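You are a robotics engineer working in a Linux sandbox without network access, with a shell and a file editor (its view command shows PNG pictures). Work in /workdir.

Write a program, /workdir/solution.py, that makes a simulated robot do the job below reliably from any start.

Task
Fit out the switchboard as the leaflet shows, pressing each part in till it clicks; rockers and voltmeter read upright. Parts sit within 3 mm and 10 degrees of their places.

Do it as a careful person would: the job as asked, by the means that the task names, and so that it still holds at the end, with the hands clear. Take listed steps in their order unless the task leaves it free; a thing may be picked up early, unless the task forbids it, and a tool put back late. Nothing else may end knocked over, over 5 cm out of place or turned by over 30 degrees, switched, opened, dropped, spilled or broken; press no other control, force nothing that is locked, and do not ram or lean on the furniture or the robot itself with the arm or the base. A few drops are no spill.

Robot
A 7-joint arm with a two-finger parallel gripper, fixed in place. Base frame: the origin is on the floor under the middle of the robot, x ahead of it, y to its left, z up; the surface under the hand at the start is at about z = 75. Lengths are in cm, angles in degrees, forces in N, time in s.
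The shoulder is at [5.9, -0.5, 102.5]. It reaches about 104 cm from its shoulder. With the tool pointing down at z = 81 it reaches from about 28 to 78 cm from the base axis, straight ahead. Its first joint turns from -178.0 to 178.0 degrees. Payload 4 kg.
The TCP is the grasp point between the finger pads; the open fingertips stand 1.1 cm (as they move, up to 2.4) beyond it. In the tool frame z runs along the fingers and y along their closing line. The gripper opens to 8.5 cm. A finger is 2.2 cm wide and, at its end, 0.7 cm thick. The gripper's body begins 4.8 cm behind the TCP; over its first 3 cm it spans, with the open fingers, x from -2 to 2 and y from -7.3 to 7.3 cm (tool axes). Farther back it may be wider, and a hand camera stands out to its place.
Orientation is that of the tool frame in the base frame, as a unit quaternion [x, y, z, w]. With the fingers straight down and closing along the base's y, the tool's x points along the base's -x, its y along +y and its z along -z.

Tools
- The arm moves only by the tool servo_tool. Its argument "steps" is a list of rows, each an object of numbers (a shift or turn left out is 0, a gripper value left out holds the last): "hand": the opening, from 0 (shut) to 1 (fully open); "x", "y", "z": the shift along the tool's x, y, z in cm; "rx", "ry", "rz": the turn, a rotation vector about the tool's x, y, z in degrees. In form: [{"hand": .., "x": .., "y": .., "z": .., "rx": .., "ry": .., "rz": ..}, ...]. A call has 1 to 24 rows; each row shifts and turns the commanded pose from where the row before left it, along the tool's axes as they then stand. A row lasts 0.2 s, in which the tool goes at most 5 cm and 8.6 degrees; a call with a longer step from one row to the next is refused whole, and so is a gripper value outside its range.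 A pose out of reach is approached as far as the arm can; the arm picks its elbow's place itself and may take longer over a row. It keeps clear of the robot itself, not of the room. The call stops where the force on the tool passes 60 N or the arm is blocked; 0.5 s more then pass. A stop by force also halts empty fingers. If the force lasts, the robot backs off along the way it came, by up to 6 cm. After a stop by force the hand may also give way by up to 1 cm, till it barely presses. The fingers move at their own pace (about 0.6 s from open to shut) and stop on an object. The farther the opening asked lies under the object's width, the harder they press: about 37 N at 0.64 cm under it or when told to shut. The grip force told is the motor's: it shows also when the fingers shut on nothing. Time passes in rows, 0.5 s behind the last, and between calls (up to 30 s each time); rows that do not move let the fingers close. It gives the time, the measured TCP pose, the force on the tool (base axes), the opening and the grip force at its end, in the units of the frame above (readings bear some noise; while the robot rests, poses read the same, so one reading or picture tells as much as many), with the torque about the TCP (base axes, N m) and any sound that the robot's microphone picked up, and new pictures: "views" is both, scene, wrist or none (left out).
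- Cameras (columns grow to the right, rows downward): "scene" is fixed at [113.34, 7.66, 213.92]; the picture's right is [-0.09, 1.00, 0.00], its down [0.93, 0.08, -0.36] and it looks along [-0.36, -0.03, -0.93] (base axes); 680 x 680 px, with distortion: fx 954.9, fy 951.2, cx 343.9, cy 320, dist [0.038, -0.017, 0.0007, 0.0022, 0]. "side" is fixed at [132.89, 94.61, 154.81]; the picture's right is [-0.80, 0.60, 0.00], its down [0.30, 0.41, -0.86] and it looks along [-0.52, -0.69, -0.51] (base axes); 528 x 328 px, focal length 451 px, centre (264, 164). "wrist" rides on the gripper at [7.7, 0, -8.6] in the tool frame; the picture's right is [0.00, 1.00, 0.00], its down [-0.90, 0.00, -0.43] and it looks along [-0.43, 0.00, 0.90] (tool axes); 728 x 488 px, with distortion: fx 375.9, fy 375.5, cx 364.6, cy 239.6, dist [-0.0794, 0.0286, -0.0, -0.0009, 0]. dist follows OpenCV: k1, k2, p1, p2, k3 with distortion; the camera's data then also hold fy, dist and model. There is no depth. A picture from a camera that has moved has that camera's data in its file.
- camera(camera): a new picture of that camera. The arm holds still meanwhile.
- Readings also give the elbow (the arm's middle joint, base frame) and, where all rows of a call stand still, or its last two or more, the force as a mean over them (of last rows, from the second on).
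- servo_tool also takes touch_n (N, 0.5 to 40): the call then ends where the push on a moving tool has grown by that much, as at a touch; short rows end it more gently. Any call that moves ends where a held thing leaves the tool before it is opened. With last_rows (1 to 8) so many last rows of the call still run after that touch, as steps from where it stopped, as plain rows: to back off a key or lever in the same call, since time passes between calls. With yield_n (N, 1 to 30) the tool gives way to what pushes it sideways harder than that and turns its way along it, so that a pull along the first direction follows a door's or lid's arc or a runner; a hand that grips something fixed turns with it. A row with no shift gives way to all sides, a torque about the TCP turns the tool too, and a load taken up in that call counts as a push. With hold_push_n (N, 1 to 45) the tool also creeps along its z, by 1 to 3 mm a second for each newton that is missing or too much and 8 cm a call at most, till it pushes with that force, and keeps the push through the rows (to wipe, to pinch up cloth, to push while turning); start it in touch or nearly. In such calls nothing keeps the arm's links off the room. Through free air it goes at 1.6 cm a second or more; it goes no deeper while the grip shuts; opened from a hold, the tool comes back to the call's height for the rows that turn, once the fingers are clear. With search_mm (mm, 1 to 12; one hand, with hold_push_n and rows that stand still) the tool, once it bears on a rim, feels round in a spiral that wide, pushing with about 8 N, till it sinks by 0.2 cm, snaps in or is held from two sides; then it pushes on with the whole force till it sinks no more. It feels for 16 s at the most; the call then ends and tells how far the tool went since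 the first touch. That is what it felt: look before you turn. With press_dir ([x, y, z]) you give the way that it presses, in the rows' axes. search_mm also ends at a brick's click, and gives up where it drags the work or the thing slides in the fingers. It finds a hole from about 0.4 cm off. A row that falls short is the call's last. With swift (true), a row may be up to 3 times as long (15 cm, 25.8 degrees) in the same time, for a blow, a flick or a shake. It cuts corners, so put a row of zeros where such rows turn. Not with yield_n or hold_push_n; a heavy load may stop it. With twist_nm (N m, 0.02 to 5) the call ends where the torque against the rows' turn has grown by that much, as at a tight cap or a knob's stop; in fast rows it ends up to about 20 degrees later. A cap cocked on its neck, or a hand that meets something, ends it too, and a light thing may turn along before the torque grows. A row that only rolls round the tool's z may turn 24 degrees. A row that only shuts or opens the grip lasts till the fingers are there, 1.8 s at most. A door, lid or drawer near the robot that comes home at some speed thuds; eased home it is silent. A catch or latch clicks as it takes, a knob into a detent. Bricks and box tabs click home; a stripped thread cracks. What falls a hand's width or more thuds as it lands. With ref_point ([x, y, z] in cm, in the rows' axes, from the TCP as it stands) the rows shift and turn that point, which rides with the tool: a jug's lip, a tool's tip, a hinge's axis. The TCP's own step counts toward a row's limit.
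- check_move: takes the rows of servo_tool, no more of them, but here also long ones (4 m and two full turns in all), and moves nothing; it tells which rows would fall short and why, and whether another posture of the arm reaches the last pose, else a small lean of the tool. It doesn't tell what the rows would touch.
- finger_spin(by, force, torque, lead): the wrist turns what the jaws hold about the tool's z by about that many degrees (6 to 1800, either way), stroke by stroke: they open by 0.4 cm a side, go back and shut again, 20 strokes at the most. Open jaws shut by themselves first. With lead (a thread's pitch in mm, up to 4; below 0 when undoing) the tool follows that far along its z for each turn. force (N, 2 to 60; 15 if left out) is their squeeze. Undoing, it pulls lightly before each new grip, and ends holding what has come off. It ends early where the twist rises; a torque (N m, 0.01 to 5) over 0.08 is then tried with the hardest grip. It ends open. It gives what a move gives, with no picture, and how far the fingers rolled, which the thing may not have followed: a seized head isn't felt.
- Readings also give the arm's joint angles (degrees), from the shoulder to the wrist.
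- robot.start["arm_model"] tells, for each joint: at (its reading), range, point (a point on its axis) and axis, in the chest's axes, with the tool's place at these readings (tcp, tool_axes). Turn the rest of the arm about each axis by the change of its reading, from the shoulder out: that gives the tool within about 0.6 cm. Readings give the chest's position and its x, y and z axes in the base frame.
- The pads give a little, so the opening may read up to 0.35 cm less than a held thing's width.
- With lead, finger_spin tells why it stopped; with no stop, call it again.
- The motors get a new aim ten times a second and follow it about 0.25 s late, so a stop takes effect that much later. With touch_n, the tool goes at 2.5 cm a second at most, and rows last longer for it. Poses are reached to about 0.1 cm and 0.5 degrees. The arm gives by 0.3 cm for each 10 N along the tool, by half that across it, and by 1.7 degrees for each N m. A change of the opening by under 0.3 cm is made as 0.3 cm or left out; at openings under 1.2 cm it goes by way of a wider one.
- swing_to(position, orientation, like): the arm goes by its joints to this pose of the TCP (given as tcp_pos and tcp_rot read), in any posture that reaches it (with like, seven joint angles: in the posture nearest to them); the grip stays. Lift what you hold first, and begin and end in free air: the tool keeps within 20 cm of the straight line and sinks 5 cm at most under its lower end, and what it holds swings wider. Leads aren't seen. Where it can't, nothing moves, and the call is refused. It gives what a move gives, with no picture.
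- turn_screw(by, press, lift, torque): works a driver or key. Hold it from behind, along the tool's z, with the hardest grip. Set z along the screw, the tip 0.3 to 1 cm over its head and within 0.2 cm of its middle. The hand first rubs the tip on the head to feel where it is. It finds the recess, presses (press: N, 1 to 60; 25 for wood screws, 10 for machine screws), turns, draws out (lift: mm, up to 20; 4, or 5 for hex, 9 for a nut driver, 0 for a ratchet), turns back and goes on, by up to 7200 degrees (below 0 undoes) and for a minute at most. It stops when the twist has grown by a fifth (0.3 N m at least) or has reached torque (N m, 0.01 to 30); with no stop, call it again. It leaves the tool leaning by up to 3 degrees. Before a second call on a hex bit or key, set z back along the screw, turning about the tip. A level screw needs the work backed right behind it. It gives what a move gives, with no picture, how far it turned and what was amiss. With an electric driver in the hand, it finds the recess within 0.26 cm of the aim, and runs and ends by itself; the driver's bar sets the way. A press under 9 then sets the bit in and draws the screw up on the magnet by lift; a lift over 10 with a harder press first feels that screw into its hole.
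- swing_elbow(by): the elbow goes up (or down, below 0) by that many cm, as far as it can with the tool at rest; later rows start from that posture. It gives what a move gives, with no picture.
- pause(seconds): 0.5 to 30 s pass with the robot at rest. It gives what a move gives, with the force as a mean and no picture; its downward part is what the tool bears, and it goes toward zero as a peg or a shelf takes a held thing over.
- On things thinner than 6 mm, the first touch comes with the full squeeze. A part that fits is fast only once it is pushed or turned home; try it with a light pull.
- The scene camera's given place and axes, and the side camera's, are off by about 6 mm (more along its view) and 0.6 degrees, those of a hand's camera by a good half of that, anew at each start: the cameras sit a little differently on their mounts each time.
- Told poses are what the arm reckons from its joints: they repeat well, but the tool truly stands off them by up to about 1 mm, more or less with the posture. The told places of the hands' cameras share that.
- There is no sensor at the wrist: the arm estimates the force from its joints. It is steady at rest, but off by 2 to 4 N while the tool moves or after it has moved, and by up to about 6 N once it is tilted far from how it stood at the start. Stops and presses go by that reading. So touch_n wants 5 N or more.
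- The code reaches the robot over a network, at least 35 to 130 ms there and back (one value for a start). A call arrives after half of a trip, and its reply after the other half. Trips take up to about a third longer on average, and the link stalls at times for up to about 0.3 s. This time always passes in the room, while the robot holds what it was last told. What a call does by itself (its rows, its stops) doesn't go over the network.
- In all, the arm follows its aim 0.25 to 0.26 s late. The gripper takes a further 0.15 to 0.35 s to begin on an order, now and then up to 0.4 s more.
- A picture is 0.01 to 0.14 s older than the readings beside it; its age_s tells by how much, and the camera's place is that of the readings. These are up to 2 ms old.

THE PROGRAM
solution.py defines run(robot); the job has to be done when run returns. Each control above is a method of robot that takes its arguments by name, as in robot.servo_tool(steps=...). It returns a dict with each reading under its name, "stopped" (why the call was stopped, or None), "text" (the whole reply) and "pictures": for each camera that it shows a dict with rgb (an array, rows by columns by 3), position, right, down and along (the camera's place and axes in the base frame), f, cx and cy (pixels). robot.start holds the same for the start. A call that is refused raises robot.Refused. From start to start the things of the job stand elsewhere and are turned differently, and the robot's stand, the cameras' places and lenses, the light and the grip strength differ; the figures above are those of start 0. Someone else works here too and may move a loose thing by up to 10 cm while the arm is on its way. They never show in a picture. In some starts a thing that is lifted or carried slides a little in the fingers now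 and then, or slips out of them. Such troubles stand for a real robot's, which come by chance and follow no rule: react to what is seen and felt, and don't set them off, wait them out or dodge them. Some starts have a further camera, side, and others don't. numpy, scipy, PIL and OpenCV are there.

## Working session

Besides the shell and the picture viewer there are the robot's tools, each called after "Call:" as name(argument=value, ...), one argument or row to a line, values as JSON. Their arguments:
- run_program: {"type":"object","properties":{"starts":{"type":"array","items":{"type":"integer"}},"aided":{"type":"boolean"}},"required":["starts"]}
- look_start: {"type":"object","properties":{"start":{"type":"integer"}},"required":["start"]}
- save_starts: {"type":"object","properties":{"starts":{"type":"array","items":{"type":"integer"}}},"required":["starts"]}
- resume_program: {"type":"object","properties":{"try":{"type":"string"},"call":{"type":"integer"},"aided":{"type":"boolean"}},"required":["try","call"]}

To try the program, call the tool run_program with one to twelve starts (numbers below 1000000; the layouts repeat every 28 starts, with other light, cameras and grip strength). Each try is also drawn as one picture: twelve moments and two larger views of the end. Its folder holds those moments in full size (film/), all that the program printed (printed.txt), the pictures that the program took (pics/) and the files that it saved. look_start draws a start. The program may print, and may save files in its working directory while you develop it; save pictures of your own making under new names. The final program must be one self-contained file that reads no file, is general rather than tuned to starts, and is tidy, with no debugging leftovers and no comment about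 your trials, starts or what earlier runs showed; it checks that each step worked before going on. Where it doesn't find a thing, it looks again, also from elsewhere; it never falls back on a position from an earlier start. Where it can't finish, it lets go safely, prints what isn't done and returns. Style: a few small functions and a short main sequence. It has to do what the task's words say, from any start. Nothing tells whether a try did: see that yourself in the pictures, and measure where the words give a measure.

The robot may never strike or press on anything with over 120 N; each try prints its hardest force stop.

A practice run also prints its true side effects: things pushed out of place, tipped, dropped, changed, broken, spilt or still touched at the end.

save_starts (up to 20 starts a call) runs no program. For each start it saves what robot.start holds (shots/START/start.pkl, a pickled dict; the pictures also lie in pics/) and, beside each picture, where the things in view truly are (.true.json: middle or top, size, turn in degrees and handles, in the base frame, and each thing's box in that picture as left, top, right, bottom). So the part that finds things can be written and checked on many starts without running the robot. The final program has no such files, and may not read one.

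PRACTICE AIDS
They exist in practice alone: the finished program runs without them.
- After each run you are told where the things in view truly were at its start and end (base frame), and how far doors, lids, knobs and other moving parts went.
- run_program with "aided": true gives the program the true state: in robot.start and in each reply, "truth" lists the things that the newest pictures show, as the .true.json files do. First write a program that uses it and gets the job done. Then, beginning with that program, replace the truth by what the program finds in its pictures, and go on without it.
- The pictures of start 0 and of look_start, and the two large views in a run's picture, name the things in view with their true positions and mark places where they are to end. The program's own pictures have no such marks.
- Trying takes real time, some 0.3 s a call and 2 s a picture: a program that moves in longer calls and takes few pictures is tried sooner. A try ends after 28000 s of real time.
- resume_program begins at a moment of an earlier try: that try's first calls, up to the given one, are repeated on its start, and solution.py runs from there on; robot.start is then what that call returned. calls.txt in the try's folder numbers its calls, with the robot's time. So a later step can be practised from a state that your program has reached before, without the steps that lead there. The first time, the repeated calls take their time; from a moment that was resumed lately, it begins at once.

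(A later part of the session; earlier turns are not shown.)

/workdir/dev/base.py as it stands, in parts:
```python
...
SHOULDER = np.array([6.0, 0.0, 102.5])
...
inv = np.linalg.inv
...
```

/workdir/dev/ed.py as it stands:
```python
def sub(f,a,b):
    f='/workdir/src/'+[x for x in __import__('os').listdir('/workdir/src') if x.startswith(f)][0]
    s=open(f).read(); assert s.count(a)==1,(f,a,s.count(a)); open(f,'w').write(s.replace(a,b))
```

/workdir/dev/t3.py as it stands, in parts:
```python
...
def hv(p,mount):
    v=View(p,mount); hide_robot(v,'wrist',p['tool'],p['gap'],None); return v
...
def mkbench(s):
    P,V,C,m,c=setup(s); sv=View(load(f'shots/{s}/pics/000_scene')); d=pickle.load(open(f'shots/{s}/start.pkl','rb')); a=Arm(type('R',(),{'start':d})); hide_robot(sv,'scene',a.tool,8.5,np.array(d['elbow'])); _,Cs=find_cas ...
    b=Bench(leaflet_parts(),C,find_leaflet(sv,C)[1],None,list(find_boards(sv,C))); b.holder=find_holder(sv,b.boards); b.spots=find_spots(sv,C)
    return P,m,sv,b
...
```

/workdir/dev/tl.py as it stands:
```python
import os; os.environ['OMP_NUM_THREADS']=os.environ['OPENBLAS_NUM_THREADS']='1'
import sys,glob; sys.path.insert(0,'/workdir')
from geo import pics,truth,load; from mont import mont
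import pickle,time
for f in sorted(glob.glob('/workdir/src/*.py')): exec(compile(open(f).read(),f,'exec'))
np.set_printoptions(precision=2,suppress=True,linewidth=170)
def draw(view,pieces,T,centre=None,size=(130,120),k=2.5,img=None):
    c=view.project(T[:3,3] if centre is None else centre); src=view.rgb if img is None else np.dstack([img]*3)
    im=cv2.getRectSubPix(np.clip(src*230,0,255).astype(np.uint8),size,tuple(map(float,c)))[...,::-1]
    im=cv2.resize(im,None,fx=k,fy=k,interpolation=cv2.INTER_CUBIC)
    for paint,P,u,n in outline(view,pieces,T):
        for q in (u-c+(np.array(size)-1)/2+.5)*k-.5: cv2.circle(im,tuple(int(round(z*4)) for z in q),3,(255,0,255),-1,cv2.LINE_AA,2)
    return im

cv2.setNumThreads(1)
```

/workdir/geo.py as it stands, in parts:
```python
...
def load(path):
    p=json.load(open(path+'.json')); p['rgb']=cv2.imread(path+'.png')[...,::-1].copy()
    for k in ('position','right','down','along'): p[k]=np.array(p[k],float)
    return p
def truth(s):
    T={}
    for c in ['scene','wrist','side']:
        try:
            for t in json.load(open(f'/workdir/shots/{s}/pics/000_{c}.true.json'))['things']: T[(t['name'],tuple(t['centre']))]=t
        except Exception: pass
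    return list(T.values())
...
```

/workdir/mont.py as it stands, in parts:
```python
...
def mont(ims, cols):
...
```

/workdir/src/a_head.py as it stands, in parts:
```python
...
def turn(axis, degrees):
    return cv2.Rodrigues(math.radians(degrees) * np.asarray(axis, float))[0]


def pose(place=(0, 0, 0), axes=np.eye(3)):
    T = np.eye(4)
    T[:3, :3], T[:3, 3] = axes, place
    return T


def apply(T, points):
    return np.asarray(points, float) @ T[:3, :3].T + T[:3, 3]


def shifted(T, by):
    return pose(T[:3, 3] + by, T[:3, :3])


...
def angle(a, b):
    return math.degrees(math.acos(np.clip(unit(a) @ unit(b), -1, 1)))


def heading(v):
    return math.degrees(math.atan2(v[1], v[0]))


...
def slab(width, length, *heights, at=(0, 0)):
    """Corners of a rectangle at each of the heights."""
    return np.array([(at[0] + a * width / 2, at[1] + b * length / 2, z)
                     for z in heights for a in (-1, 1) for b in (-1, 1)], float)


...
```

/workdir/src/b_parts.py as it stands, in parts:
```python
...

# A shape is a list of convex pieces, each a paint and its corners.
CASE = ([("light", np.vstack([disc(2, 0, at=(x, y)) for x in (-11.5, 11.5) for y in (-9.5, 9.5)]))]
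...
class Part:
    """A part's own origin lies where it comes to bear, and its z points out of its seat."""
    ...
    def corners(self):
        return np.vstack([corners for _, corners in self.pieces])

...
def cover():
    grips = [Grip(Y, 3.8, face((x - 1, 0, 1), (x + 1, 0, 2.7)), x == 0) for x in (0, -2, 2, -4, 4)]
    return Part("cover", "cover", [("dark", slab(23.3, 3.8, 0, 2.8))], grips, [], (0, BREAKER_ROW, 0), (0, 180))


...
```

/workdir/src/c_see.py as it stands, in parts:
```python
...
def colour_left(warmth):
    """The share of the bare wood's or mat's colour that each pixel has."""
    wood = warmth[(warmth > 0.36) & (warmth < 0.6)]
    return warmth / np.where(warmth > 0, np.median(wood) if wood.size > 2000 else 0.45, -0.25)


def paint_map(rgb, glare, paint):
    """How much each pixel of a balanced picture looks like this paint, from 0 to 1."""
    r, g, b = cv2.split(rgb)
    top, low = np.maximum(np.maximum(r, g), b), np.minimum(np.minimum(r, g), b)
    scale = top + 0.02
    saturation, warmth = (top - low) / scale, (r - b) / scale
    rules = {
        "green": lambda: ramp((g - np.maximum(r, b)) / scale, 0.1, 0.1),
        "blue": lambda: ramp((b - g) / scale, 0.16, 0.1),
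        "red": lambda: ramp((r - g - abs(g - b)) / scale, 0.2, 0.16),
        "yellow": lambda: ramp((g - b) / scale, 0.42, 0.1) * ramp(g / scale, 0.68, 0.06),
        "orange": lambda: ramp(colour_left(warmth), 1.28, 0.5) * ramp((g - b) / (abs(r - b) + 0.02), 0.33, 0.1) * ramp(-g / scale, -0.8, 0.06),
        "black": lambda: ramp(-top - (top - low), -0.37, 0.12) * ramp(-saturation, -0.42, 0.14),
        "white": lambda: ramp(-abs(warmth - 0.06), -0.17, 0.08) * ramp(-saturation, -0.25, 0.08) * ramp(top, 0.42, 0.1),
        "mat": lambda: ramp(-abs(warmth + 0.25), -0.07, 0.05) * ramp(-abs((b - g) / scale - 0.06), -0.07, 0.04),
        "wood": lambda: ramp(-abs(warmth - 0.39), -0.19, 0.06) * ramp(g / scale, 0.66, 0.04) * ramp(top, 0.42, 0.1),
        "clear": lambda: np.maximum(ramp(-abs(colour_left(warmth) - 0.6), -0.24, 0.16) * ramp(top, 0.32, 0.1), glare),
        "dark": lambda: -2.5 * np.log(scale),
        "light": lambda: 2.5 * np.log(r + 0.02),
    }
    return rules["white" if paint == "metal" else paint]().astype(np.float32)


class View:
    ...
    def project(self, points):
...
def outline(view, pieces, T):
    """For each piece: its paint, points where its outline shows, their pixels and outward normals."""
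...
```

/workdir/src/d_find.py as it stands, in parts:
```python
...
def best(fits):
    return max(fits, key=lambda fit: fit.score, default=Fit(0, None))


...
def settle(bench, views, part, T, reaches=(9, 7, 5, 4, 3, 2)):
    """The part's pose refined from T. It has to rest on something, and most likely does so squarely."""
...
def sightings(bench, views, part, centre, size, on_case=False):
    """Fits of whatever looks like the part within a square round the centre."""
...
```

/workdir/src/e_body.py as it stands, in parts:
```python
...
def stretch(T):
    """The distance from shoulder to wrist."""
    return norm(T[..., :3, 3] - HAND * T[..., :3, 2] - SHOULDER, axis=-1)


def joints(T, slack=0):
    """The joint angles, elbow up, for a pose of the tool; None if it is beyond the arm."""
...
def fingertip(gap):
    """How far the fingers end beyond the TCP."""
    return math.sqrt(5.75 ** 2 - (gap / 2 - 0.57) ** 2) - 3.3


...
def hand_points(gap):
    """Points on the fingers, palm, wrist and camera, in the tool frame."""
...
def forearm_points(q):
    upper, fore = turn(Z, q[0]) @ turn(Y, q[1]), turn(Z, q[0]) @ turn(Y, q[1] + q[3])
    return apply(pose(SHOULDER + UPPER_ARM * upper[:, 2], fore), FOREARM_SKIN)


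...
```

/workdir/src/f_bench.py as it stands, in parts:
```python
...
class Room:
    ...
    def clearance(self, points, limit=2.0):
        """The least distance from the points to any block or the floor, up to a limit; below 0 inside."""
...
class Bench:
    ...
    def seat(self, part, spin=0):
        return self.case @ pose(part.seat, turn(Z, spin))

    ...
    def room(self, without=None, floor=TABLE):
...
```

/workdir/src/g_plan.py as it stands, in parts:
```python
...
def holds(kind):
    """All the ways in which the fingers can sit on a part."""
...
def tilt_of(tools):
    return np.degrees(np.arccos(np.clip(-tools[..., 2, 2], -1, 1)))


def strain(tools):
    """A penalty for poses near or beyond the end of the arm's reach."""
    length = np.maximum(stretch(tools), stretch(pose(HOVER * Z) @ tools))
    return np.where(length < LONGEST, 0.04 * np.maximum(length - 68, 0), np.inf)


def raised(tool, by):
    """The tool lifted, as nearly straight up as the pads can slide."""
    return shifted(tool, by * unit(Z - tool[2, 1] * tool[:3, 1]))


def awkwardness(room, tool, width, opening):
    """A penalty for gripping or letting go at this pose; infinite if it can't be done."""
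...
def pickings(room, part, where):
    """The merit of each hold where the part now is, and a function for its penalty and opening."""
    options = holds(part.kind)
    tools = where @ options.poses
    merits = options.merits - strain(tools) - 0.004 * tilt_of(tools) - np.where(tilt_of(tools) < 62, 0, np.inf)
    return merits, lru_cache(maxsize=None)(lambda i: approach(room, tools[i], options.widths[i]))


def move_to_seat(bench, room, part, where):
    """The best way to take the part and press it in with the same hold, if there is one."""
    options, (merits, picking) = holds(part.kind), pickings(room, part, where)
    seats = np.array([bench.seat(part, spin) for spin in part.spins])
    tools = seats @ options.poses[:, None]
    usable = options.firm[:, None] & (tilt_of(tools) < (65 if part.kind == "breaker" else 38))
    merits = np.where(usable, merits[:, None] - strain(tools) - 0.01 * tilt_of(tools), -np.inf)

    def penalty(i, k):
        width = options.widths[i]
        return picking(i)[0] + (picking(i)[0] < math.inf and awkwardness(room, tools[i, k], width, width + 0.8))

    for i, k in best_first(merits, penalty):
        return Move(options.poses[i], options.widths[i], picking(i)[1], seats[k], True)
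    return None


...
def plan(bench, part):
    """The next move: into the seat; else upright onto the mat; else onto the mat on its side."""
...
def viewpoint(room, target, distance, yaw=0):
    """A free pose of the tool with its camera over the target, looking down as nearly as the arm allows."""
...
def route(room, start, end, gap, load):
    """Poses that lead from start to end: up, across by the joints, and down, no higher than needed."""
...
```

View /workdir/v/a.png

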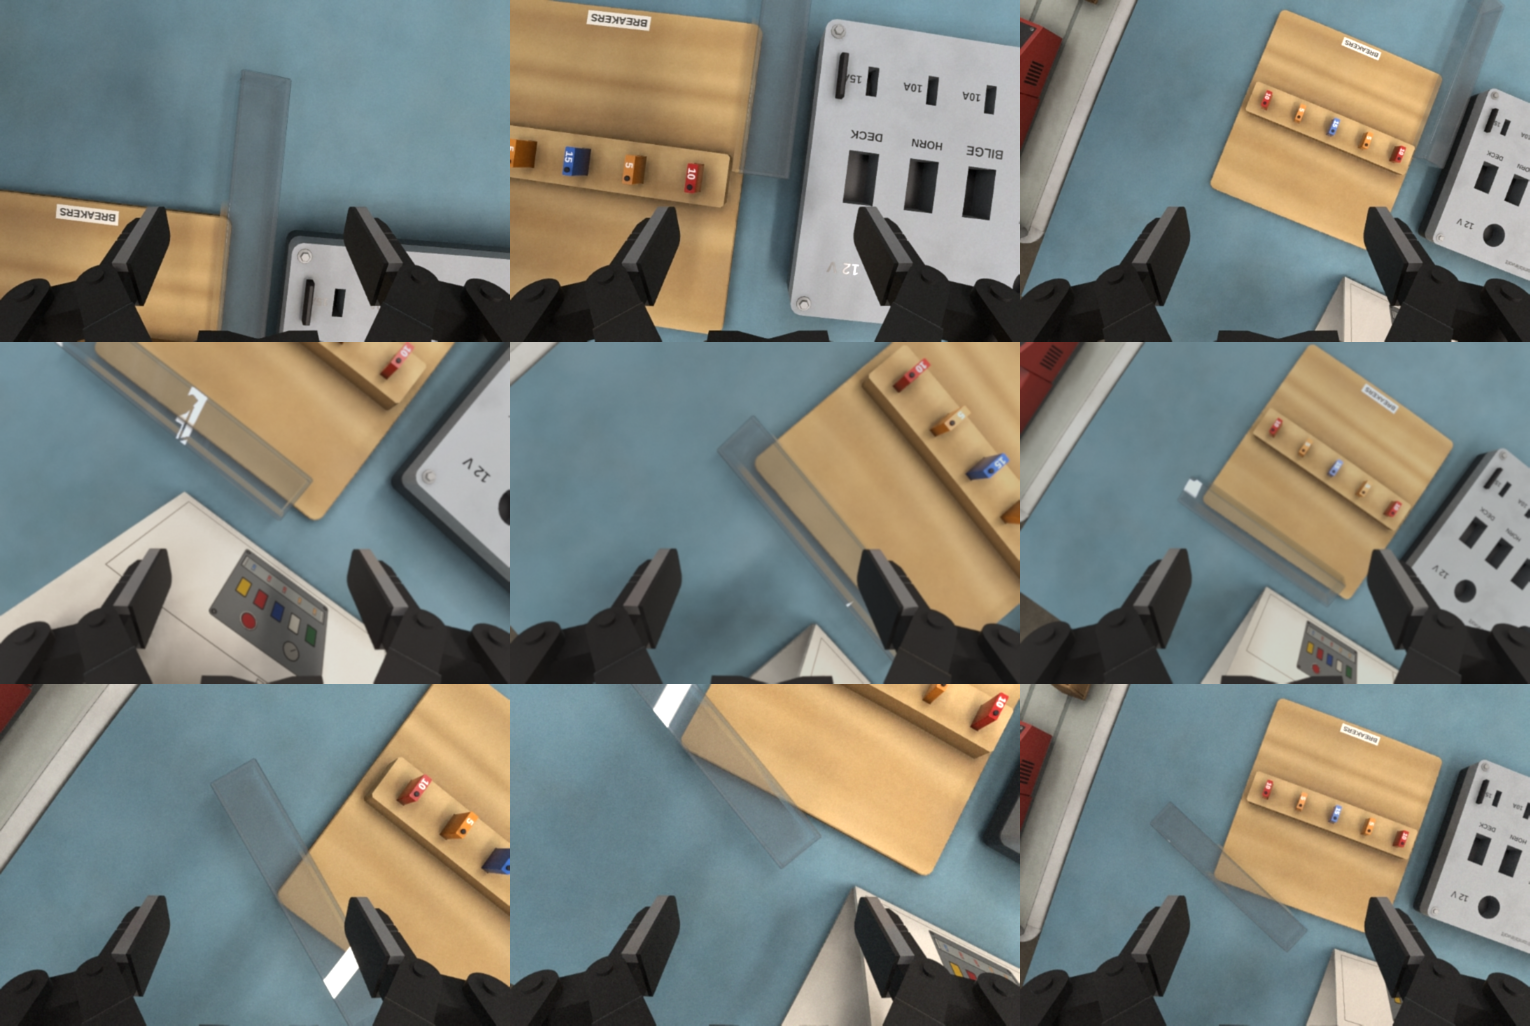

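```bash
cd /workdir; cat > /tmp/e.py <<'EOF'
exec(open('/workdir/dev/ed.py').read())
sub('c_','''        "dark": lambda''','''        "smoke": lambda: -2.5 * np.log(scale) - SM * colour_left(warmth),
        "dark": lambda''')
sub('b_','''[("dark", slab(23.3, 3.8, 0, 2.8))]''','''[("smoke", slab(23.3, 3.8, 0, 2.8))]''')
EOF
python3 /tmp/e.py
cat > dev/t5.py <<'EOF'
exec(open('/workdir/dev/t3.py').read().split("if __name__=='__main__':\n  for s")[0])
for s in (27,6,13,5,11,24):
    P,m,sv,b=mkbench(s); part=b.parts[-1]
    t=[t for t in truth(s) if 'cover' in t['name']][0]
    for tags in (('survey2',),('cover','survey2')):
      out=[]
      for SM in (0,1,2):
        vs=[hv(p,m) for tag in tags for p in P if p['tag']==tag]
        f=best(settle(b,vs,part,pose(t['centre'],turn(Z,t['yaw'])@turn(X,r*t['tilt']))@pose(-1.4*Z),(4,3,2)) for r in (1,-1))
        e=lambda f:f"{f.score:.2f}/{norm(apply(f.pose,part.middle)-t['centre']):.2f}/{angle(f.pose[:3,2],Z)-t['tilt']:.0f}"
        t0=time.time(); out.append(e(f)+' ['+' '.join(e(g) for g in sightings(b,vs,part,b.holder[:3,3],44))+']')
      print(s,len(vs),'  '.join(out),round(time.time()-t0,1))
EOF
python3 dev/t5.py
```

```text
27 2 0.49/0.20/5 [0.34/0.41/-18 0.29/3.33/-18]  0.54/0.32/4 [0.40/0.63/3 0.37/5.06/-18]  0.58/0.28/4 [0.50/0.99/-18 0.42/4.89/-18] 0.6
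27 4 0.42/0.10/4 [0.37/1.05/-18 0.35/5.46/-18]  0.45/0.11/2 [0.48/1.01/-18 0.36/5.48/-18]  0.54/0.16/0 [0.59/1.00/-18 0.46/6.08/-18] 0.9
6 2 0.77/0.12/1 [0.77/0.12/2 0.39/2.92/2]  0.80/0.15/1 [0.79/0.16/1 0.35/4.40/-14]  0.81/0.16/0 [0.82/0.16/1 0.35/4.35/-14] 0.5
6 4 0.70/0.06/0 [0.71/0.06/-2 0.31/2.45/-0]  0.75/0.07/-0 [0.76/0.08/-3 0.38/2.30/-2]  0.75/0.07/-0 [0.77/0.09/-3 0.37/2.30/-2] 1.0
13 2 0.69/0.26/7 [0.69/0.38/6 0.40/5.26/6]  0.71/0.27/7 [0.71/0.28/7 0.41/5.27/6]  0.73/0.31/7 [0.73/0.32/7 0.45/2.49/0] 0.6
13 4 0.52/0.13/0 [0.53/0.13/0 0.36/4.08/0]  0.59/0.14/0 [0.59/0.14/0 0.44/2.80/0]  0.59/0.15/0 [0.59/0.15/0 0.44/2.60/0] 1.0
5 2 0.74/0.12/5 [0.76/0.12/5 0.45/2.18/6]  0.80/0.09/5 [0.83/0.14/7 0.47/2.18/6]  0.80/0.09/5 [0.83/0.13/7 0.48/2.20/6] 0.6
5 4 0.83/0.11/0 [0.83/0.11/0 0.51/3.82/0]  0.88/0.12/0 [0.88/0.12/0 0.53/3.84/0]  0.88/0.12/0 [0.88/0.13/0 0.54/3.87/0] 1.0
11 2 0.80/0.10/5 [0.80/0.12/5 0.49/5.09/7]  0.84/0.09/5 [0.84/0.09/5 0.51/5.31/7]  0.86/0.08/5 [0.85/0.06/6 0.55/5.14/6] 0.6
11 4 0.75/0.23/0 [0.75/0.23/0 0.52/1.98/0]  0.80/0.24/0 [0.80/0.24/0 0.55/1.90/0]  0.81/0.25/0 [0.82/0.25/0 0.56/1.89/0] 1.0
24 2 0.91/0.10/0 [0.91/0.10/0 0.46/3.55/0]  0.95/0.12/0 [0.95/0.12/0 0.49/3.74/0]  0.94/0.12/0 [0.94/0.12/0 0.49/3.49/0] 0.6
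24 4 0.90/0.12/0 [0.90/0.12/0 0.45/2.21/0]  0.95/0.13/0 [0.95/0.13/0 0.49/2.41/0]  0.94/0.13/0 [0.95/0.13/0 0.49/2.86/0] 1.0
```

```bash
cd /workdir; cat > dev/t6.py <<'EOF'
exec(open('/workdir/dev/t3.py').read().split("if __name__=='__main__':\n  for s")[0])
SM=2
s=27
P,m,sv,b=mkbench(s); part=b.parts[-1]
t=[t for t in truth(s) if 'cover' in t['name']][0]
vs=[hv(p,m) for tag in ('cover','survey2') for p in P if p['tag']==tag]
f=best(settle(b,vs,part,pose(t['centre'],turn(Z,t['yaw'])@turn(X,r*t['tilt']))@pose(-1.4*Z),(4,3,2)) for r in (1,-1))
g=best(sightings(b,vs,part,b.holder[:3,3],44))
print(f.pose,g.pose)
ims=[]
for F in (f,g):
  for v in vs:
    c=v.project(apply(F.pose,[0,0,1.4])); c=np.clip(c,[90,150],[728-90,250])
    src=(v.paint('smoke')+1.5)/2.5
    im=cv2.getRectSubPix(np.clip(src*255,0,255).astype(np.uint8),(180,300),tuple(map(float,c))); im=cv2.cvtColor(cv2.resize(im,None,fx=2,fy=2),cv2.COLOR_GRAY2BGR)
    for paint,Pn,u,n in outline(v,part.pieces,F.pose):
        for q in ((u-c+(np.array((180,300))-1)/2+.5)*2-.5)[::2]: cv2.circle(im,tuple(int(round(z*4)) for z in q),3,(255,0,255),-1,cv2.LINE_AA,2)
    ims.append(im)
cv2.imwrite('v/a.png',mont(ims,4))
EOF
python3 dev/t6.py
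```

```text
[[-1.   -0.    0.02 70.41]
 [-0.   -0.95 -0.31  8.17]
 [ 0.02 -0.31  0.95 75.57]
 [ 0.    0.    0.    1.  ]] [[ 1.   -0.01  0.   70.62]
 [ 0.01  1.    0.    7.36]
 [-0.   -0.    1.   74.66]
 [ 0.    0.    0.    1.  ]]
```

View /workdir/v/a.png

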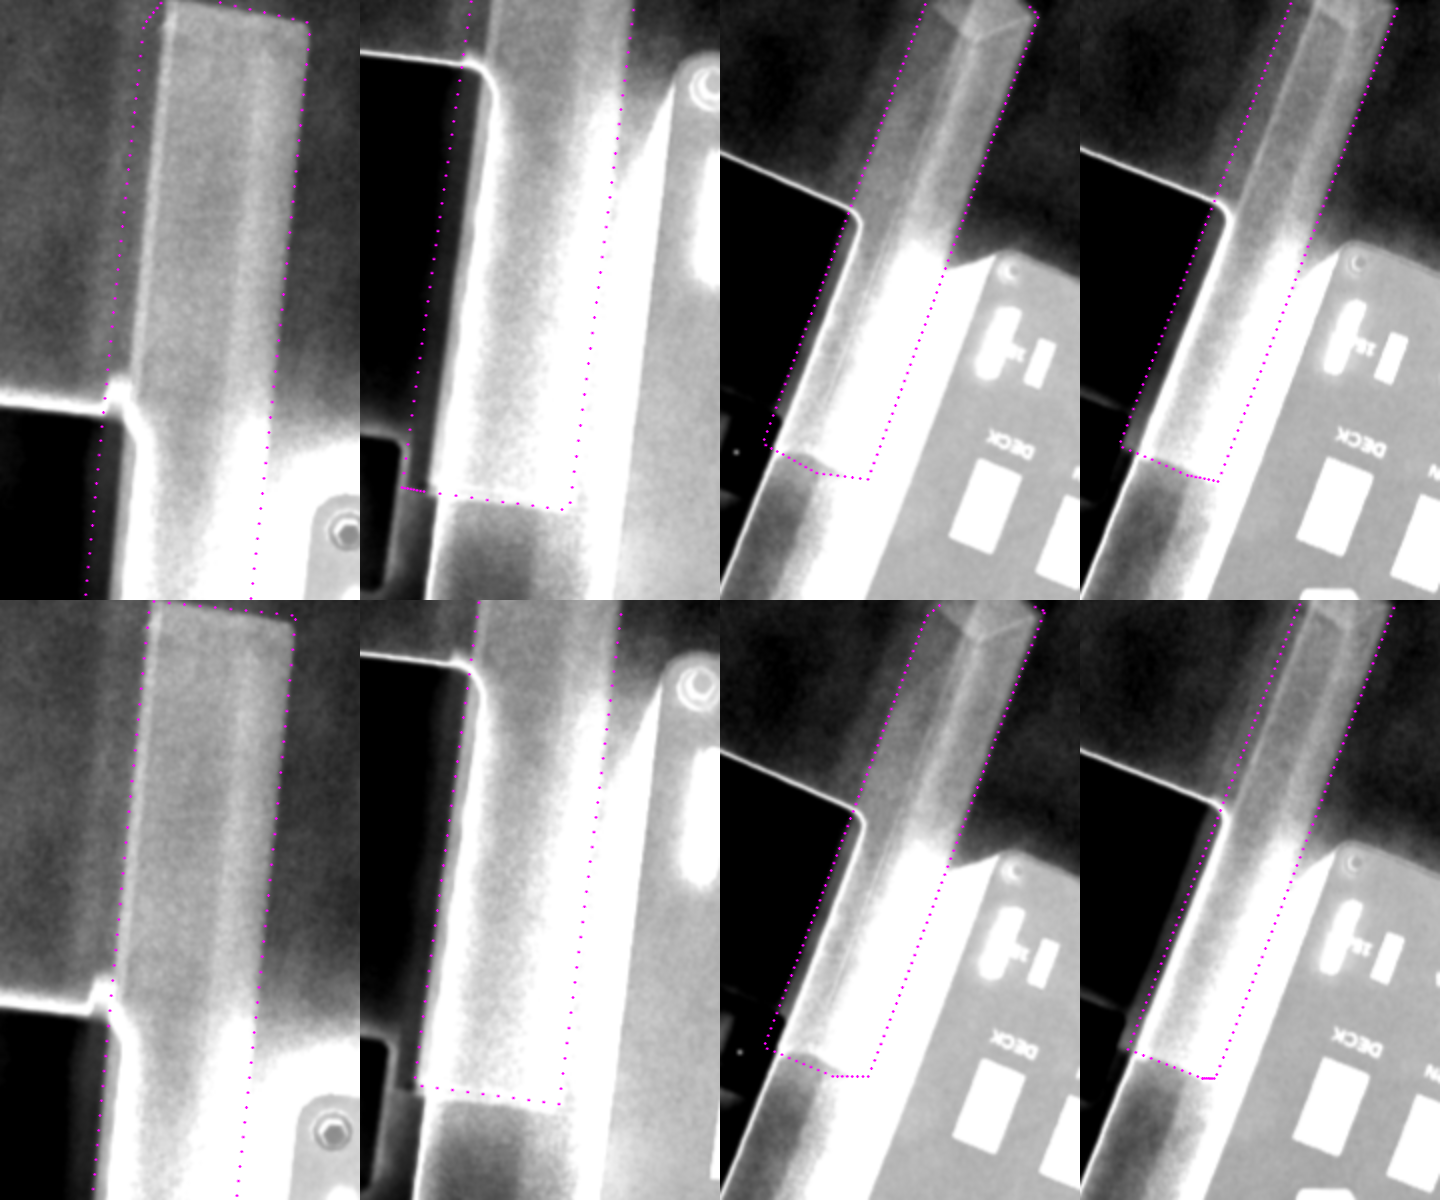

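```bash
cd /workdir; cat > /tmp/e.py <<'EOF'
exec(open('/workdir/dev/ed.py').read())
sub('c_','- SM * colour_left','- 2 * colour_left')
sub('c_','''rules["white" if paint == "metal" else paint]()''','''rules[{"metal": "white", "haze": "smoke"}.get(paint, paint)]()''')
EOF
python3 /tmp/e.py
cat > dev/t5.py <<'EOF'
exec(open('/workdir/dev/t3.py').read().split("if __name__=='__main__':\n  for s")[0])
body=np.vstack([slab(0,3.8,0,2.8,at=(x,0))[::2][[0,1,2,3]]*[1,1,1] for x in np.linspace(-11.65,11.65,5)])
body=np.array([(x,y,z) for x in np.linspace(-11.65,11.65,5) for y in (-1.9,1.9) for z in (0,2.8)])
for s in (27,6,13,5,11,24):
    P,m,sv,b=mkbench(s); part=b.parts[-1]
    t=[t for t in truth(s) if 'cover' in t['name']][0]
    for tags in (('survey2',),('cover','survey2')):
      out=[]
      for pc in ([('haze',body),('smoke',slab(23.3,3.8,2.801))],[(None,body),('smoke',slab(23.3,3.8,2.801))]):
        part.pieces=pc
        vs=[hv(p,m) for tag in tags for p in P if p['tag']==tag]
        f=best(settle(b,vs,part,pose(t['centre'],turn(Z,t['yaw'])@turn(X,r*t['tilt']))@pose(-1.4*Z),(4,3,2)) for r in (1,-1))
        e=lambda f:f"{f.score:.2f}/{norm(apply(f.pose,part.middle)-t['centre']):.2f}/{angle(f.pose[:3,2],Z)-t['tilt']:.0f}"
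        t0=time.time(); out.append(e(f)+' ['+' '.join(e(g) for g in sightings(b,vs,part,b.holder[:3,3],44))+']')
      print(s,len(vs),'  '.join(out),round(time.time()-t0,1))
EOF
python3 dev/t5.py
```

```text
27 2 0.56/0.15/-0 [0.57/0.85/-18 0.40/5.21/0]  0.56/0.20/1 [0.53/0.59/-4 0.33/4.72/1] 0.5
27 4 0.63/0.98/-18 [0.63/0.98/-18 0.41/5.08/-18]  0.66/0.99/-18 [0.73/0.39/-4 0.38/5.44/-18] 0.9
6 2 0.76/0.17/-5 [0.77/0.17/-4 0.25/4.03/-14]  0.75/0.21/-6 [0.50/0.49/-14 0.34/2.41/-14] 0.5
6 4 0.77/0.13/-4 [0.77/0.13/-4 0.35/2.43/-4]  0.74/0.15/-6 [0.75/0.15/-6 0.35/4.00/-6] 0.9
13 2 0.82/0.14/0 [0.82/0.14/0 0.44/2.57/0]  0.87/0.18/0 [0.87/0.18/0 0.45/5.38/0] 0.6
13 4 0.86/0.15/0 [0.86/0.15/0 0.45/2.61/0]  0.89/0.16/0 [0.89/0.16/0 0.44/2.87/0] 0.9
5 2 0.87/0.10/0 [0.87/0.10/0 0.46/2.79/6]  0.94/0.10/0 [0.95/0.10/0 0.47/2.89/0] 0.6
5 4 0.89/0.12/0 [0.89/0.12/0 0.54/4.01/0]  0.90/0.11/0 [0.90/0.11/0 0.53/4.02/0] 0.9
11 2 0.87/0.07/5 [0.87/0.07/5 0.55/5.17/0]  0.91/0.19/0 [0.92/0.19/0 0.60/5.18/0] 0.5
11 4 0.82/0.24/0 [0.82/0.24/0 0.56/1.88/0]  0.82/0.23/0 [0.82/0.23/0 0.55/1.96/0] 0.9
24 2 0.89/0.13/0 [0.89/0.13/0 0.45/3.61/0]  0.82/0.11/0 [0.82/0.11/0 0.40/3.30/0] 0.5
24 4 0.91/0.13/0 [0.92/0.13/0 0.46/2.58/0]  0.87/0.14/0 [0.87/0.14/0 0.41/2.94/0] 0.8
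```

```bash
cd /workdir; cat > /tmp/e.py <<'EOF'
exec(open('/workdir/dev/ed.py').read())
sub('c_','''rules[{"metal": "white", "haze": "smoke"}.get(paint, paint)]()''','''rules["white" if paint == "metal" else paint]()''')
sub('b_','''    return Part("cover", "cover", [("smoke", slab(23.3, 3.8, 0, 2.8))], grips, [], (0, BREAKER_ROW, 0), (0, 180))''',
'''    pieces = [(None, np.vstack([slab(23.3, 3.8, 0, 2.8), slab(8, 3.8, 0, 2.8)])), ("smoke", slab(23.3, 3.8, 2.81))]
    return Part("cover", "cover", pieces, grips, [], (0, BREAKER_ROW, 0), (0, 180))''')
sub('b_','''# A shape is a list of convex pieces, each a paint and its corners.''','''# A shape is a list of convex pieces, each a paint (None if it hardly shows) and its corners.''')
sub('g_','''    merits = np.where(usable, merits[:, None] - strain(tools) - 0.01 * tilt_of(tools), -np.inf)
''','''    merits = np.where(usable, merits[:, None] - strain(tools) - 0.01 * tilt_of(tools), -np.inf)
    if part.kind == "breaker":
        merits[:, 1] -= 1.5    # the leaflet shows the button toward the rockers
''')
EOF
python3 /tmp/e.py; timeout 550 python3 dev/t3.py
```

```text
5 survey ['0.16/0', '0.24/0', '0.21/0', '0.32/-4', '0.24/0', '0.19/0', '0.33/-2', '0.20/-4', '0.13/0', '0.17/0', '0.18/0', '0.09/0', '0.14/0', '0.10/0'] 9
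  close ['0.14/0', '0.23/0r', '0.22/0r', '0.24/-0', '0.22/0', '0.12/0', '0.23/-2', '0.15/0', '0.12/0r', '0.11/0r'] 14
6 survey ['0.08/0', 'none', '0.20/0', '0.10/-5', '0.23/-4', '0.11/-0', '0.11/-7', '0.14/0', '0.12/0', '0.10/0', '0.09/0', '0.14/0', '0.09/0', 'none'] 8
  close ['0.10/0', '0.15/0r', '0.22/0r', '0.10/-3r', '0.07/-0', '0.11/-1', '0.18/-13', '0.05/0', '0.07/0r', '0.15/-6r'] 21
11 survey ['0.38/0', '1.27/156', '0.23/-1', '0.29/-4', '0.39/0', '0.40/0', '0.16/0', '0.34/0', '0.14/0', '0.11/0', '0.12/0', '0.11/0', '0.13/0', '0.19/0'] 9
   at round voltmeter [('outlet', '0.93/151')]
  close ['0.32/0r', '0.29/0r', '0.20/-1r', '0.29/-0', '0.27/-0', '0.20/0', '0.19/0r', '0.23/0', '0.19/0r', '0.23/0r'] 16
13 survey ['0.24/0', '0.20/0', '0.20/0', '0.17/-0', '0.17/0', '0.15/-3', '0.16/-0', '0.17/-4', '0.12/0', '0.16/0', '0.14/0', '0.14/0', '0.10/0', '0.18/0'] 9
  close ['0.18/0r', '0.19/0r', '0.20/0r', '0.21/0', '0.06/-3', '0.13/-3r', '0.15/-0', '0.20/-3r', '0.13/0r', '0.16/0r'] 17
24 survey ['0.23/0', '0.19/-1', '0.03/0', '0.11/0', '0.10/-0', '0.13/-0', '0.03/-0', '0.07/-0', '0.08/0', '0.12/0', '0.10/0', '0.09/0', '0.13/0', '0.11/0'] 9
  close ['0.14/0r', '0.27/-1r', '0.15/0r', '0.08/0', '0.08/-0', '0.10/-4', '0.04/-0', '0.07/0', '0.07/0r', '0.14/0r'] 15
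27 survey ['0.13/0', '0.79/44', '0.14/0', '0.20/0', '0.36/-16', '0.07/-3', '0.10/0', '0.06/0', '0.10/0', '0.10/0', '0.08/0', '0.08/0', '0.10/0', '0.06/-4'] 8
  close ['0.40/0r', '0.23/0r', '0.27/0r', '0.09/0r', '0.18/0', '0.12/-7', '0.11/0', '0.08/0', '0.06/0r', '0.40/-4r'] 15
```

```bash
cd /workdir; cat > dev/t7.py <<'EOF'
exec(open('/workdir/dev/t3.py').read().split("if __name__=='__main__':\n  for s")[0])
def describe(m,part):
    a,b=part.where@m.hold,m.goal@m.hold
    ax='XYZ'[abs(m.hold[:3,1]).argmax()]
    return f"{'seat' if m.final else 'mat'}[{ax} w{m.width:.1f}+{m.opening-m.width:.1f} tilt {tilt_of(a):.0f}>{tilt_of(b):.0f} j7 {joints(a)[6]:.0f}>{joints(b)[6]:.0f} tip z{apply(m.hold,[0,0,fingertip(m.width)])[2]:.1f}]"
def simulate(b):
    for part in b.parts:
        out=[]; t0=time.process_time()
        for k in range(4):
            v=viewpoint(b.room(),part.centre,19.5)
            m=plan(b,part)
            if not m: out.append('NONE'); break
            out.append(describe(m,part)); rm=b.room(part,PANEL+.5)
            a=raised(part.where@m.hold,HOVER); e=shifted(m.goal@m.hold,HOVER*Z)
            if v is None: out.append('noview')
            elif route(rm,v,a,m.opening,[]) is None: out.append('noroute1')
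            if route(rm,shifted(part.where@m.hold,HOVER*Z),e,m.width,[apply(inv(m.hold),part.corners)]) is None: out.append('noroute2')
            part.where=m.goal; part.readable=True
            if m.final: break
        part.where=b.seat(part); part.seated=True
        print('  ',part.name,*out,f'{time.process_time()-t0:.1f}s',flush=True)
if __name__=='__main__':
  for s in map(int,sys.argv[1:]):
    P,m,sv,b=mkbench(s); print(s,b.case[:2,3],heading(b.case[:3,0]),len(b.spots))
    for p,(w,r) in zip(b.parts,pickle.load(open(f'/tmp/where{s}.pkl','rb'))): p.where,p.readable=w,r
    simulate(b)
EOF
timeout 550 python3 dev/t7.py 5 6
```

```text
5 [ 49.57 -51.91] -32.73854834529725 16
   voltmeter mat[X w3.7+1.5 tilt 39>38 j7 -56>140 tip z0.2] seat[Y w3.7+1.5 tilt 0>0 j7 -27>13 tip z0.6] 7.7s
   outlet seat[X w3.7+1.5 tilt 15>15 j7 -3>-6 tip z0.6] 8.6s
   cap seat[X w3.3+1.5 tilt 15>15 j7 -9>-6 tip z0.4] 6.9s
   green rocker mat[Y w4.3+1.5 tilt 3>68 j7 -18>158 tip z0.4] seat[X w2.4+1.5 tilt 0>0 j7 -12>109 tip z0.7] 0.7s
   white rocker mat[Y w4.3+1.5 tilt 22>60 j7 96>155 tip z0.4] seat[X w2.4+1.5 tilt 0>0 j7 -12>108 tip z0.5] 1.0s
   blue rocker mat[Y w4.3+1.5 tilt 15>68 j7 -110>158 tip z0.3] seat[X w2.4+1.5 tilt 0>0 j7 -12>107 tip z0.5] 0.9s
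   red rocker mat[Z w3.2+1.5 tilt 16>8 j7 -84>-12 tip z-0.2] mat[Y w4.3+1.5 tilt 14>68 j7 -61>158 tip z0.3] seat[X w2.4+1.5 tilt 8>8 j7 -10>101 tip z0.5] 1.8s
   yellow rocker NONE 360.4s
   orange breaker seat[Y w2.0+1.5 tilt 0>0 j7 73>25 tip z0.8] 0.3s
   orange breaker seat[Y w2.0+1.5 tilt 0>0 j7 66>24 tip z0.8] 0.2s
   red breaker seat[X w0.7+1.5 tilt 0>0 j7 -13>-68 tip z0.8] 0.3s
   red breaker seat[Y w2.0+1.5 tilt 8>8 j7 69>23 tip z0.9] 0.2s
   blue breaker seat[Y w2.0+1.5 tilt 15>15 j7 87>24 tip z1.1] 0.4s
   cover seat[Y w3.8+1.5 tilt 0>0 j7 73>22 tip z0.8] 0.2s
6 [61.84  8.37] 87.13497327124671 16
   voltmeter mat[X w3.7+1.5 tilt 16>60 j7 71>-152 tip z0.4] seat[X w3.7+1.5 tilt 0>0 j7 95>-7 tip z0.6] 10.3s
   outlet mat[X w3.7+0.8 tilt 15>1 j7 -52>-42 tip z0.1] seat[X w3.7+1.5 tilt 62>15 j7 -158>-3 tip z0.4] 53.3s
   cap seat[Y w3.3+1.5 tilt 0>0 j7 7>-3 tip z0.5] 39.0s
   green rocker seat[Y w4.3+1.5 tilt 60>0 j7 152>87 tip z0.4] 0.5s
   white rocker mat[Y w4.3+1.5 tilt 14>68 j7 -37>-156 tip z0.3] seat[X w2.4+1.5 tilt 0>0 j7 20>-7 tip z0.5] 1.0s
   blue rocker mat[Y w4.3+1.5 tilt 14>68 j7 8>-156 tip z0.3] seat[X w2.4+1.5 tilt 0>0 j7 20>-11 tip z0.5] 1.1s
   red rocker mat[Y w4.3+1.5 tilt 4>16 j7 13>60 tip z1.0] mat[Y w4.3+1.5 tilt 14>68 j7 -76>-156 tip z0.3] seat[X w2.4+1.5 tilt 0>0 j7 20>-16 tip z0.5] 2.3s
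   yellow rocker mat[Y w4.3+1.5 tilt 15>68 j7 134>-156 tip z0.3] seat[X w2.4+1.5 tilt 0>0 j7 20>-20 tip z0.5] 1.1s
   orange breaker seat[Y w2.0+1.5 tilt 0>0 j7 52>88 tip z0.8] 0.3s
   orange breaker seat[X w0.7+1.5 tilt 0>0 j7 -31>-6 tip z0.8] 0.2s
   red breaker seat[X w0.7+1.5 tilt 0>0 j7 -27>-10 tip z0.8] 0.2s
   red breaker seat[X w0.7+1.5 tilt 0>0 j7 -40>-14 tip z0.8] 0.2s
   blue breaker seat[Y w2.0+1.5 tilt 0>0 j7 56>72 tip z0.8] 0.3s
   cover seat[Y w3.8+1.5 tilt 8>0 j7 35>80 tip z0.8] 0.1s
```

```bash
cd /workdir; cat > /tmp/d.py <<'EOF'
exec(open('/workdir/dev/t7.py').read().split("if __name__=='__main__':\n  for s in map")[0])
s=5
P,m,sv,b=mkbench(s)
for p,(w,r) in zip(b.parts,pickle.load(open(f'/tmp/where{s}.pkl','rb'))): p.where,p.readable=w,r
for p in b.parts[:7]: p.where=b.seat(p); p.seated=True
part=b.parts[7]; room=b.room(part); print(part.where, norm((part.centre-SHOULDER)[:2]))
o=holds('rocker'); print(len(o.poses), len(holds('voltmeter').poses))
me,pk=pickings(room,part,part.where)
ok=[i for i in np.nonzero(np.isfinite(me))[0] if pk(i)[0]<9]; print('pick',np.isfinite(me).sum(),len(ok),{o.widths[i] for i in ok})
tools=b.seat(part)@o.poses
ok2=[i for i in range(len(tools)) if o.firm[i] and tilt_of(tools[i])<38 and awkwardness(room,tools[i],o.widths[i],o.widths[i]+.8)<9]
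print('seat',len(ok2),{(o.widths[i],round(tilt_of(tools[i])),tuple(joints(tools[i])[4:].round())) for i in ok2[::12]})
for i in range(len(tools)):
    if o.firm[i] and tilt_of(tools[i])<38 and i%40==0: print(o.widths[i],round(tilt_of(tools[i])),round(stretch(tools[i]),1),joints(tools[i],slack=100))
EOF
python3 /tmp/d.py
```

```text
[[  0.04  -0.95  -0.3   19.35]
 [  0.13   0.3   -0.94 -71.43]
 [  0.99  -0.     0.14  77.06]
 [  0.     0.     0.     1.  ]] 72.54524113542719
4168 18704
pick 522 205 {np.float64(3.2), np.float64(4.3)}
seat 0 set()
2.4 0 76.9 None
2.4 15 79.1 None
2.4 38 83.7 None
2.4 38 73.6 None
2.4 15 74.9 None
2.4 8 75.8 None
2.4 30 73.8 None
2.4 22 80.7 None
4.3 0 76.8 None
4.3 15 84.5 None
4.3 38 95.7 None
4.3 30 60.5 [ -51.82   55.46    0.     69.97  -20.74   27.49 -144.76]
4.3 15 69.1 [ -49.43   66.11    0.     40.48   -4.97   59.11 -161.29]
4.3 8 72.1 [-48.72  73.25   0.    22.47  -2.11  77.07  16.32]
4.3 30 61.2 [-51.61  56.38   0.    68.2  -20.    28.23  34.27]
4.3 22 88.8 None
```

```bash
cd /workdir; cat >> /tmp/d.py <<'EOF'
print('--')
for i in range(len(tools)):
    q=joints(tools[i])
    if o.firm[i] and tilt_of(tools[i])<38 and q is not None and i%7==0:
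        print(round(tilt_of(tools[i])),q, joints(raised(tools[i],HOVER)) is None, room.clearance(apply(tools[i],hand_points(5.1))), room.clearance(forearm_points(q)), apply(inv(b.leaflet),forearm_points(q))[:,2].min())
print(b.leaflet)
EOF
python3 /tmp/d.py | sed -n '/--/,$p' | head -30
```

```text
--
30 [ -51.92   55.51    0.     70.89  -21.51   26.61 -143.83] False -0.49694775829897253 2.0 27.708780977883293
30 [ -51.66   56.81    0.     68.8   -20.72   27.28 -144.89] False -0.9397680813265197 2.0 27.227674431538503
22 [ -50.78   58.54    0.     59.6   -10.45   40.83 -155.31] False -0.3190579765758912 2.0 29.316017754263655
22 [ -50.57   59.98    0.     57.42  -10.18   41.53 -155.79] False -0.8668198864023822 2.0 28.741518058945033
15 [ -49.72   63.65    0.     45.08   -5.17   57.   -160.75] False -0.12800939965043767 2.0 30.487327398883863
15 [ -49.55   65.28    0.     42.62   -5.07   57.82 -161.03] False -0.7713405381304312 2.0 29.826627145992504
8 [ -48.73   72.86    0.     22.46   -2.11   77.47 -163.68] True 0.07292907835748963 2.0 31.252952943111765
8 [-48.73  72.86   0.    22.46  -2.11  77.47  16.32] True 0.07292907835748963 2.0 31.252952943111765
15 [-49.72  63.65   0.    45.08  -5.17  57.    19.25] False -0.12800939965043767 2.0 30.487327398883863
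15 [-49.45  65.79   0.    40.66  -4.97  59.25  18.72] False -0.3521532676924579 2.0 30.218577368801107
23 [-50.78  58.54   0.    59.6  -10.45  40.83  24.69] False -0.3190579765758912 2.0 29.316017754263655
23 [-50.48  60.12   0.    56.15  -9.91  42.63  23.79] False -0.3983143104664464 2.0 29.17096225382474
30 [-51.92  55.51   0.    70.89 -21.51  26.61  36.17] False -0.49694775829897253 2.0 27.708780977883308
30 [-51.57  56.71   0.    67.92 -19.99  28.18  34.23] False -0.4299604601911966 2.0 27.69099386499289
[[  0.7   -0.71   0.    33.49]
 [  0.71   0.7    0.   -31.8 ]
 [  0.     0.     1.    75.2 ]
 [  0.     0.     0.     1.  ]]
```

```bash
cd /workdir; cat dev/e2.py | cut -c1-260; head -c 3500 runs/005_start4/printed.txt
```

```text
def run(robot):
    a=Arm(robot); t0=time.time()
    TR={}
    for t in robot.start['truth']: TR.setdefault(t['name'],[]).append(t)
    a.line(shifted(a.T,[0,0,6]))
    a.swing(pose([52,0,105],down(0,0)))
    c=TR['switchboard case'][0]; c0=[*c['centre'][:2],79.0]
    for yaw,tilt in ((0,20),(90,0),(0,0),(-90,0)):
        a.line(view(c0,yaw,tilt,25,.2)); p=a.snap(); a.r=robot.pause(seconds=1); q=a.snap()
        print(p['position']-q['position'], np.abs(p['rgb'].astype(int)-q['rgb']).mean())
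    x,e,n=fit_case(a.pics[1::2],[0]*6+c0+[c['yaw']],[0,1,2,3,4,5,6,7,9]); print(np.round(x,3).tolist(),e,n)
    for p in a.pics: 
        y,e,n=fit_case([p],x,[6,7,8,9],(3,2)); print(np.round(y-x,3)[6:].tolist(),round(e,2),n)
    C=pose(x[6:9],turn(UP,x[9]))
    def exact(B,**k):
        a.line(B,**k); a.line(B); print('  err',*a.err(B))
    def truth(name):
        r=robot.camera(camera='scene'); print('  TRUE',[(t['centre'],t['yaw'],t['tilt']) for t in r['truth'] if t['name']==name])
    def do(name,t,hole,width,depth,height,sink,yawoff):
        print('=====',name)
        top=t['foot_top_z'][1]; yaw=t['yaw']+yawoff
        if abs((yaw+180)%360-180)>100: yaw+=180; yawoff+=180
        z=top-depth+tipz(width)
        G=pose([*t['centre'][:2],z],down(yaw))
        a.line(pose([*a.T[:2,3],92],a.T[:3,:3]))
        a.line(shifted(G,[0,0,9]),hand=(width+2)/8.5); a.snap(); exact(G); print(brief(a.grip(0))); a.snap()
        a.line(shifted(G,[0,0,9])); a.snap()
        H=pose(apply(C,[*hole,0])+[0,0,height-depth+tipz(width)],down(x[9]+yawoff))
        a.line(shifted(H,[0,0,5])); exact(shifted(H,[0,0,.5])); a.snap()
        print(' bottom on panel at',H[2,3],'home at',H[2,3]-sink)
        r=a.line(shifted(H,[0,0,-sink-.3]),step=.3,touch_n=6); print(brief(r)); a.snap()
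        a.r=robot.servo_tool(steps=[{}]*5,hold_push_n=25,search_mm=3); print(brief(a.r)); a.snap()
        print(brief(a.grip(width+1.2)))
        a.line(shifted(a.T,[0,0,5])); a.snap(); truth(name)
    do('round voltmeter',TR['round voltmeter'][0],(-5,6.8),3.7,.9,3.0,1.9,-90)
    do('black power outlet',TR['black power outlet'][0],(5,6.8),3.7,.9,3.0,1.9,-90)
    do('red outlet cap',TR['red outlet cap'][0],(5,6.8),3.3,.7,1.9+1.1,1.0,150)
    do('green rocker',TR['green rocker'][0],(-8.8,.4),2.1,1.0,3.3,1.7,-90)
    do('blue breaker',TR['blue breaker'][0],(8.8,-6.41),.7,1.0,3.3,1.7,-90)
    do('clear breaker cover',TR['clear breaker cover'][0],(0,-6.41),3.8,1.8,2.8+.7,.7,0)
    a.save()
[ 0.   -0.01  0.  ] 3.928698094937849
[ 0.03  0.04 -0.01] 9.402010898937128
[-0.01  0.02  0.02] 8.416707012250045
[ 0.    0.01 -0.02] 2.7520519951360116
[0.137, 0.358, -0.326, -0.063, 0.242, -0.492, 60.99, -2.446, 79.0, 90.731] 0.24589756525106216 1464
[0.006, -0.002, -0.0, -0.007] 0.01 373
[0.019, 0.003, 0.008, -0.011] 0.02 373
[-0.017, -0.0, -0.015, -0.011] 0.02 358
[-0.003, -0.009, -0.005, -0.004] 0.02 357
[-0.015, 0.002, -0.021, 0.014] 0.23 378
[-0.008, -0.001, -0.011, 0.012] 0.23 378
[-0.003, 0.002, 0.011, 0.009] 0.21 355
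[-0.007, 0.003, 0.013, -0.003] 0.24 356
===== round voltmeter
  err [ 0.01 -0.06 -0.06] [ 0.   -0.11 -0.23]
t=36.8 p=[58.01, -30.96, 80.25] F=[0.6, 2.2, 0.2] gap=3.67 g=39.9 mean force: [0.84, 1.61, -0.02]
  err [0.11 0.02 0.08] [-0.    0.11 -0.27]
 bottom on panel at 83.40572029270102 home at 81.50572029270101
stopped stopped in row 9: the force on the tool changed by as much as was asked; the commanded pose now lies on the row's line, as far along as the tool got
t=44.3 p=[54.29, -7.53, 81.76] F=[-0.8, 0.2, 0.7] gap=3.67 g=39.8 stopped in row 9: the force on the tool changed by as much as was asked; the commanded pose now lies on the row's line, as far along as the tool got
t=54.2 p=[54.2, -7.54, 81.59] F=[2.5, 1.9, -0.8] gap=3.67 g=39.4 mean force: [-0.91, 1.73, 6.98] | the tool went since the first touch: [-0.1, -0.02, -0.14] | heard: snap | stopped in row 5: it sank and bears again, or is held from two sides; the commanded pose is now the measured one
t=55.6 p=[54.2, -7.54, 81.59] F=[1.8, 1.3, -0.3] gap=4.96 g=0.0 mean force: [1.9, 1.37, -0.31]
  TRUE [([54.2, -7.5, 78.8], 92.0, 0)]
===== black power outlet
  err [ 0.05 -0.03  0.08] [-0.11  0.23  0.2 ]
t=63.0 p=[63.46, -21.38, 80.14] F=[0.9, 1.2, 0.0] gap=3.67 g=40.1 mean force: [0.8, 1.19, 0.07]
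  err [-0.02  0.06  0.03] [ 0.11  0.46 -0.39]
 bottom on panel at 83.40572029270102 home at 81.50572029270101
stopped stopped in row 9: the force on the tool changed by as much as was asked; the commanded pose now lies on the row's line, as far along as the tool got
t=70.8 p=[54.15, 2.51, 81.67] F=[1.6, 1.1, 0.1] gap=3.67 g=40.8 stopped in row 9: the force on the tool changed by as much as was asked; the commanded pose now lies on the row's line, as far along as the tool got
t=81.5 p=[54.11, 2.46, 81.52] F=[0.6, 2.2, 0.8] gap=3.67 g=40.2 mean force: [1.1, 1.27, 6.83] | the tool went since the first touch: [-0.08, -0.03, -0.14] | heard: snap | stopped in row 5: it sank and bears again, or is held from two sides; the commanded pose is now the measured one
t=82.9 p=[54.11, 2.45, 81.52] F=[0.7, 1.7, -0.2] gap=4.9 g=0.2 mean force: [0.75, 1.87, -0.13]
  TRUE [([54.2, 2.5, 78.8], 92.0, 0)]
===== red outlet cap
  err [0.01 0.08 0.02] [ 0.11 -0.11 -0.34]
t=90.6 p=[69.88, -19.27, 79.39] F=[-0.9, 1.3, -0.3] gap=3.13 g=39.6 mean force: [-0.76, 1.37, -0.6]
  err [-0.02  0.02  0.03] [ 0.16 -0.04 -0.06]
 bottom on panel at 83.64766323358609 home at 82.64766323358609
stopped stopped in row 6: the force on the tool changed by as much as was asked; the commanded pose now lies on the row's line, as far along as the tool got
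t=99.5 p=[54.24, 2.44, 83.04] F=[1.4, 1.3, 2.5] gap=3.26 g=39.7 stopped in row 6: the force on the tool changed by as much as was asked; the commanded pose now lies on the row's line, as far along as the tool got
t=103.0 p=[54.17, 2.53, 82.88] F=[1.3, 1.0, -0.9] gap=3.26 g=39.7 mean force: [-0.76, 1.59, 9.2] | the tool went since the first touch: [-0.05, 0.08, -0.1
```

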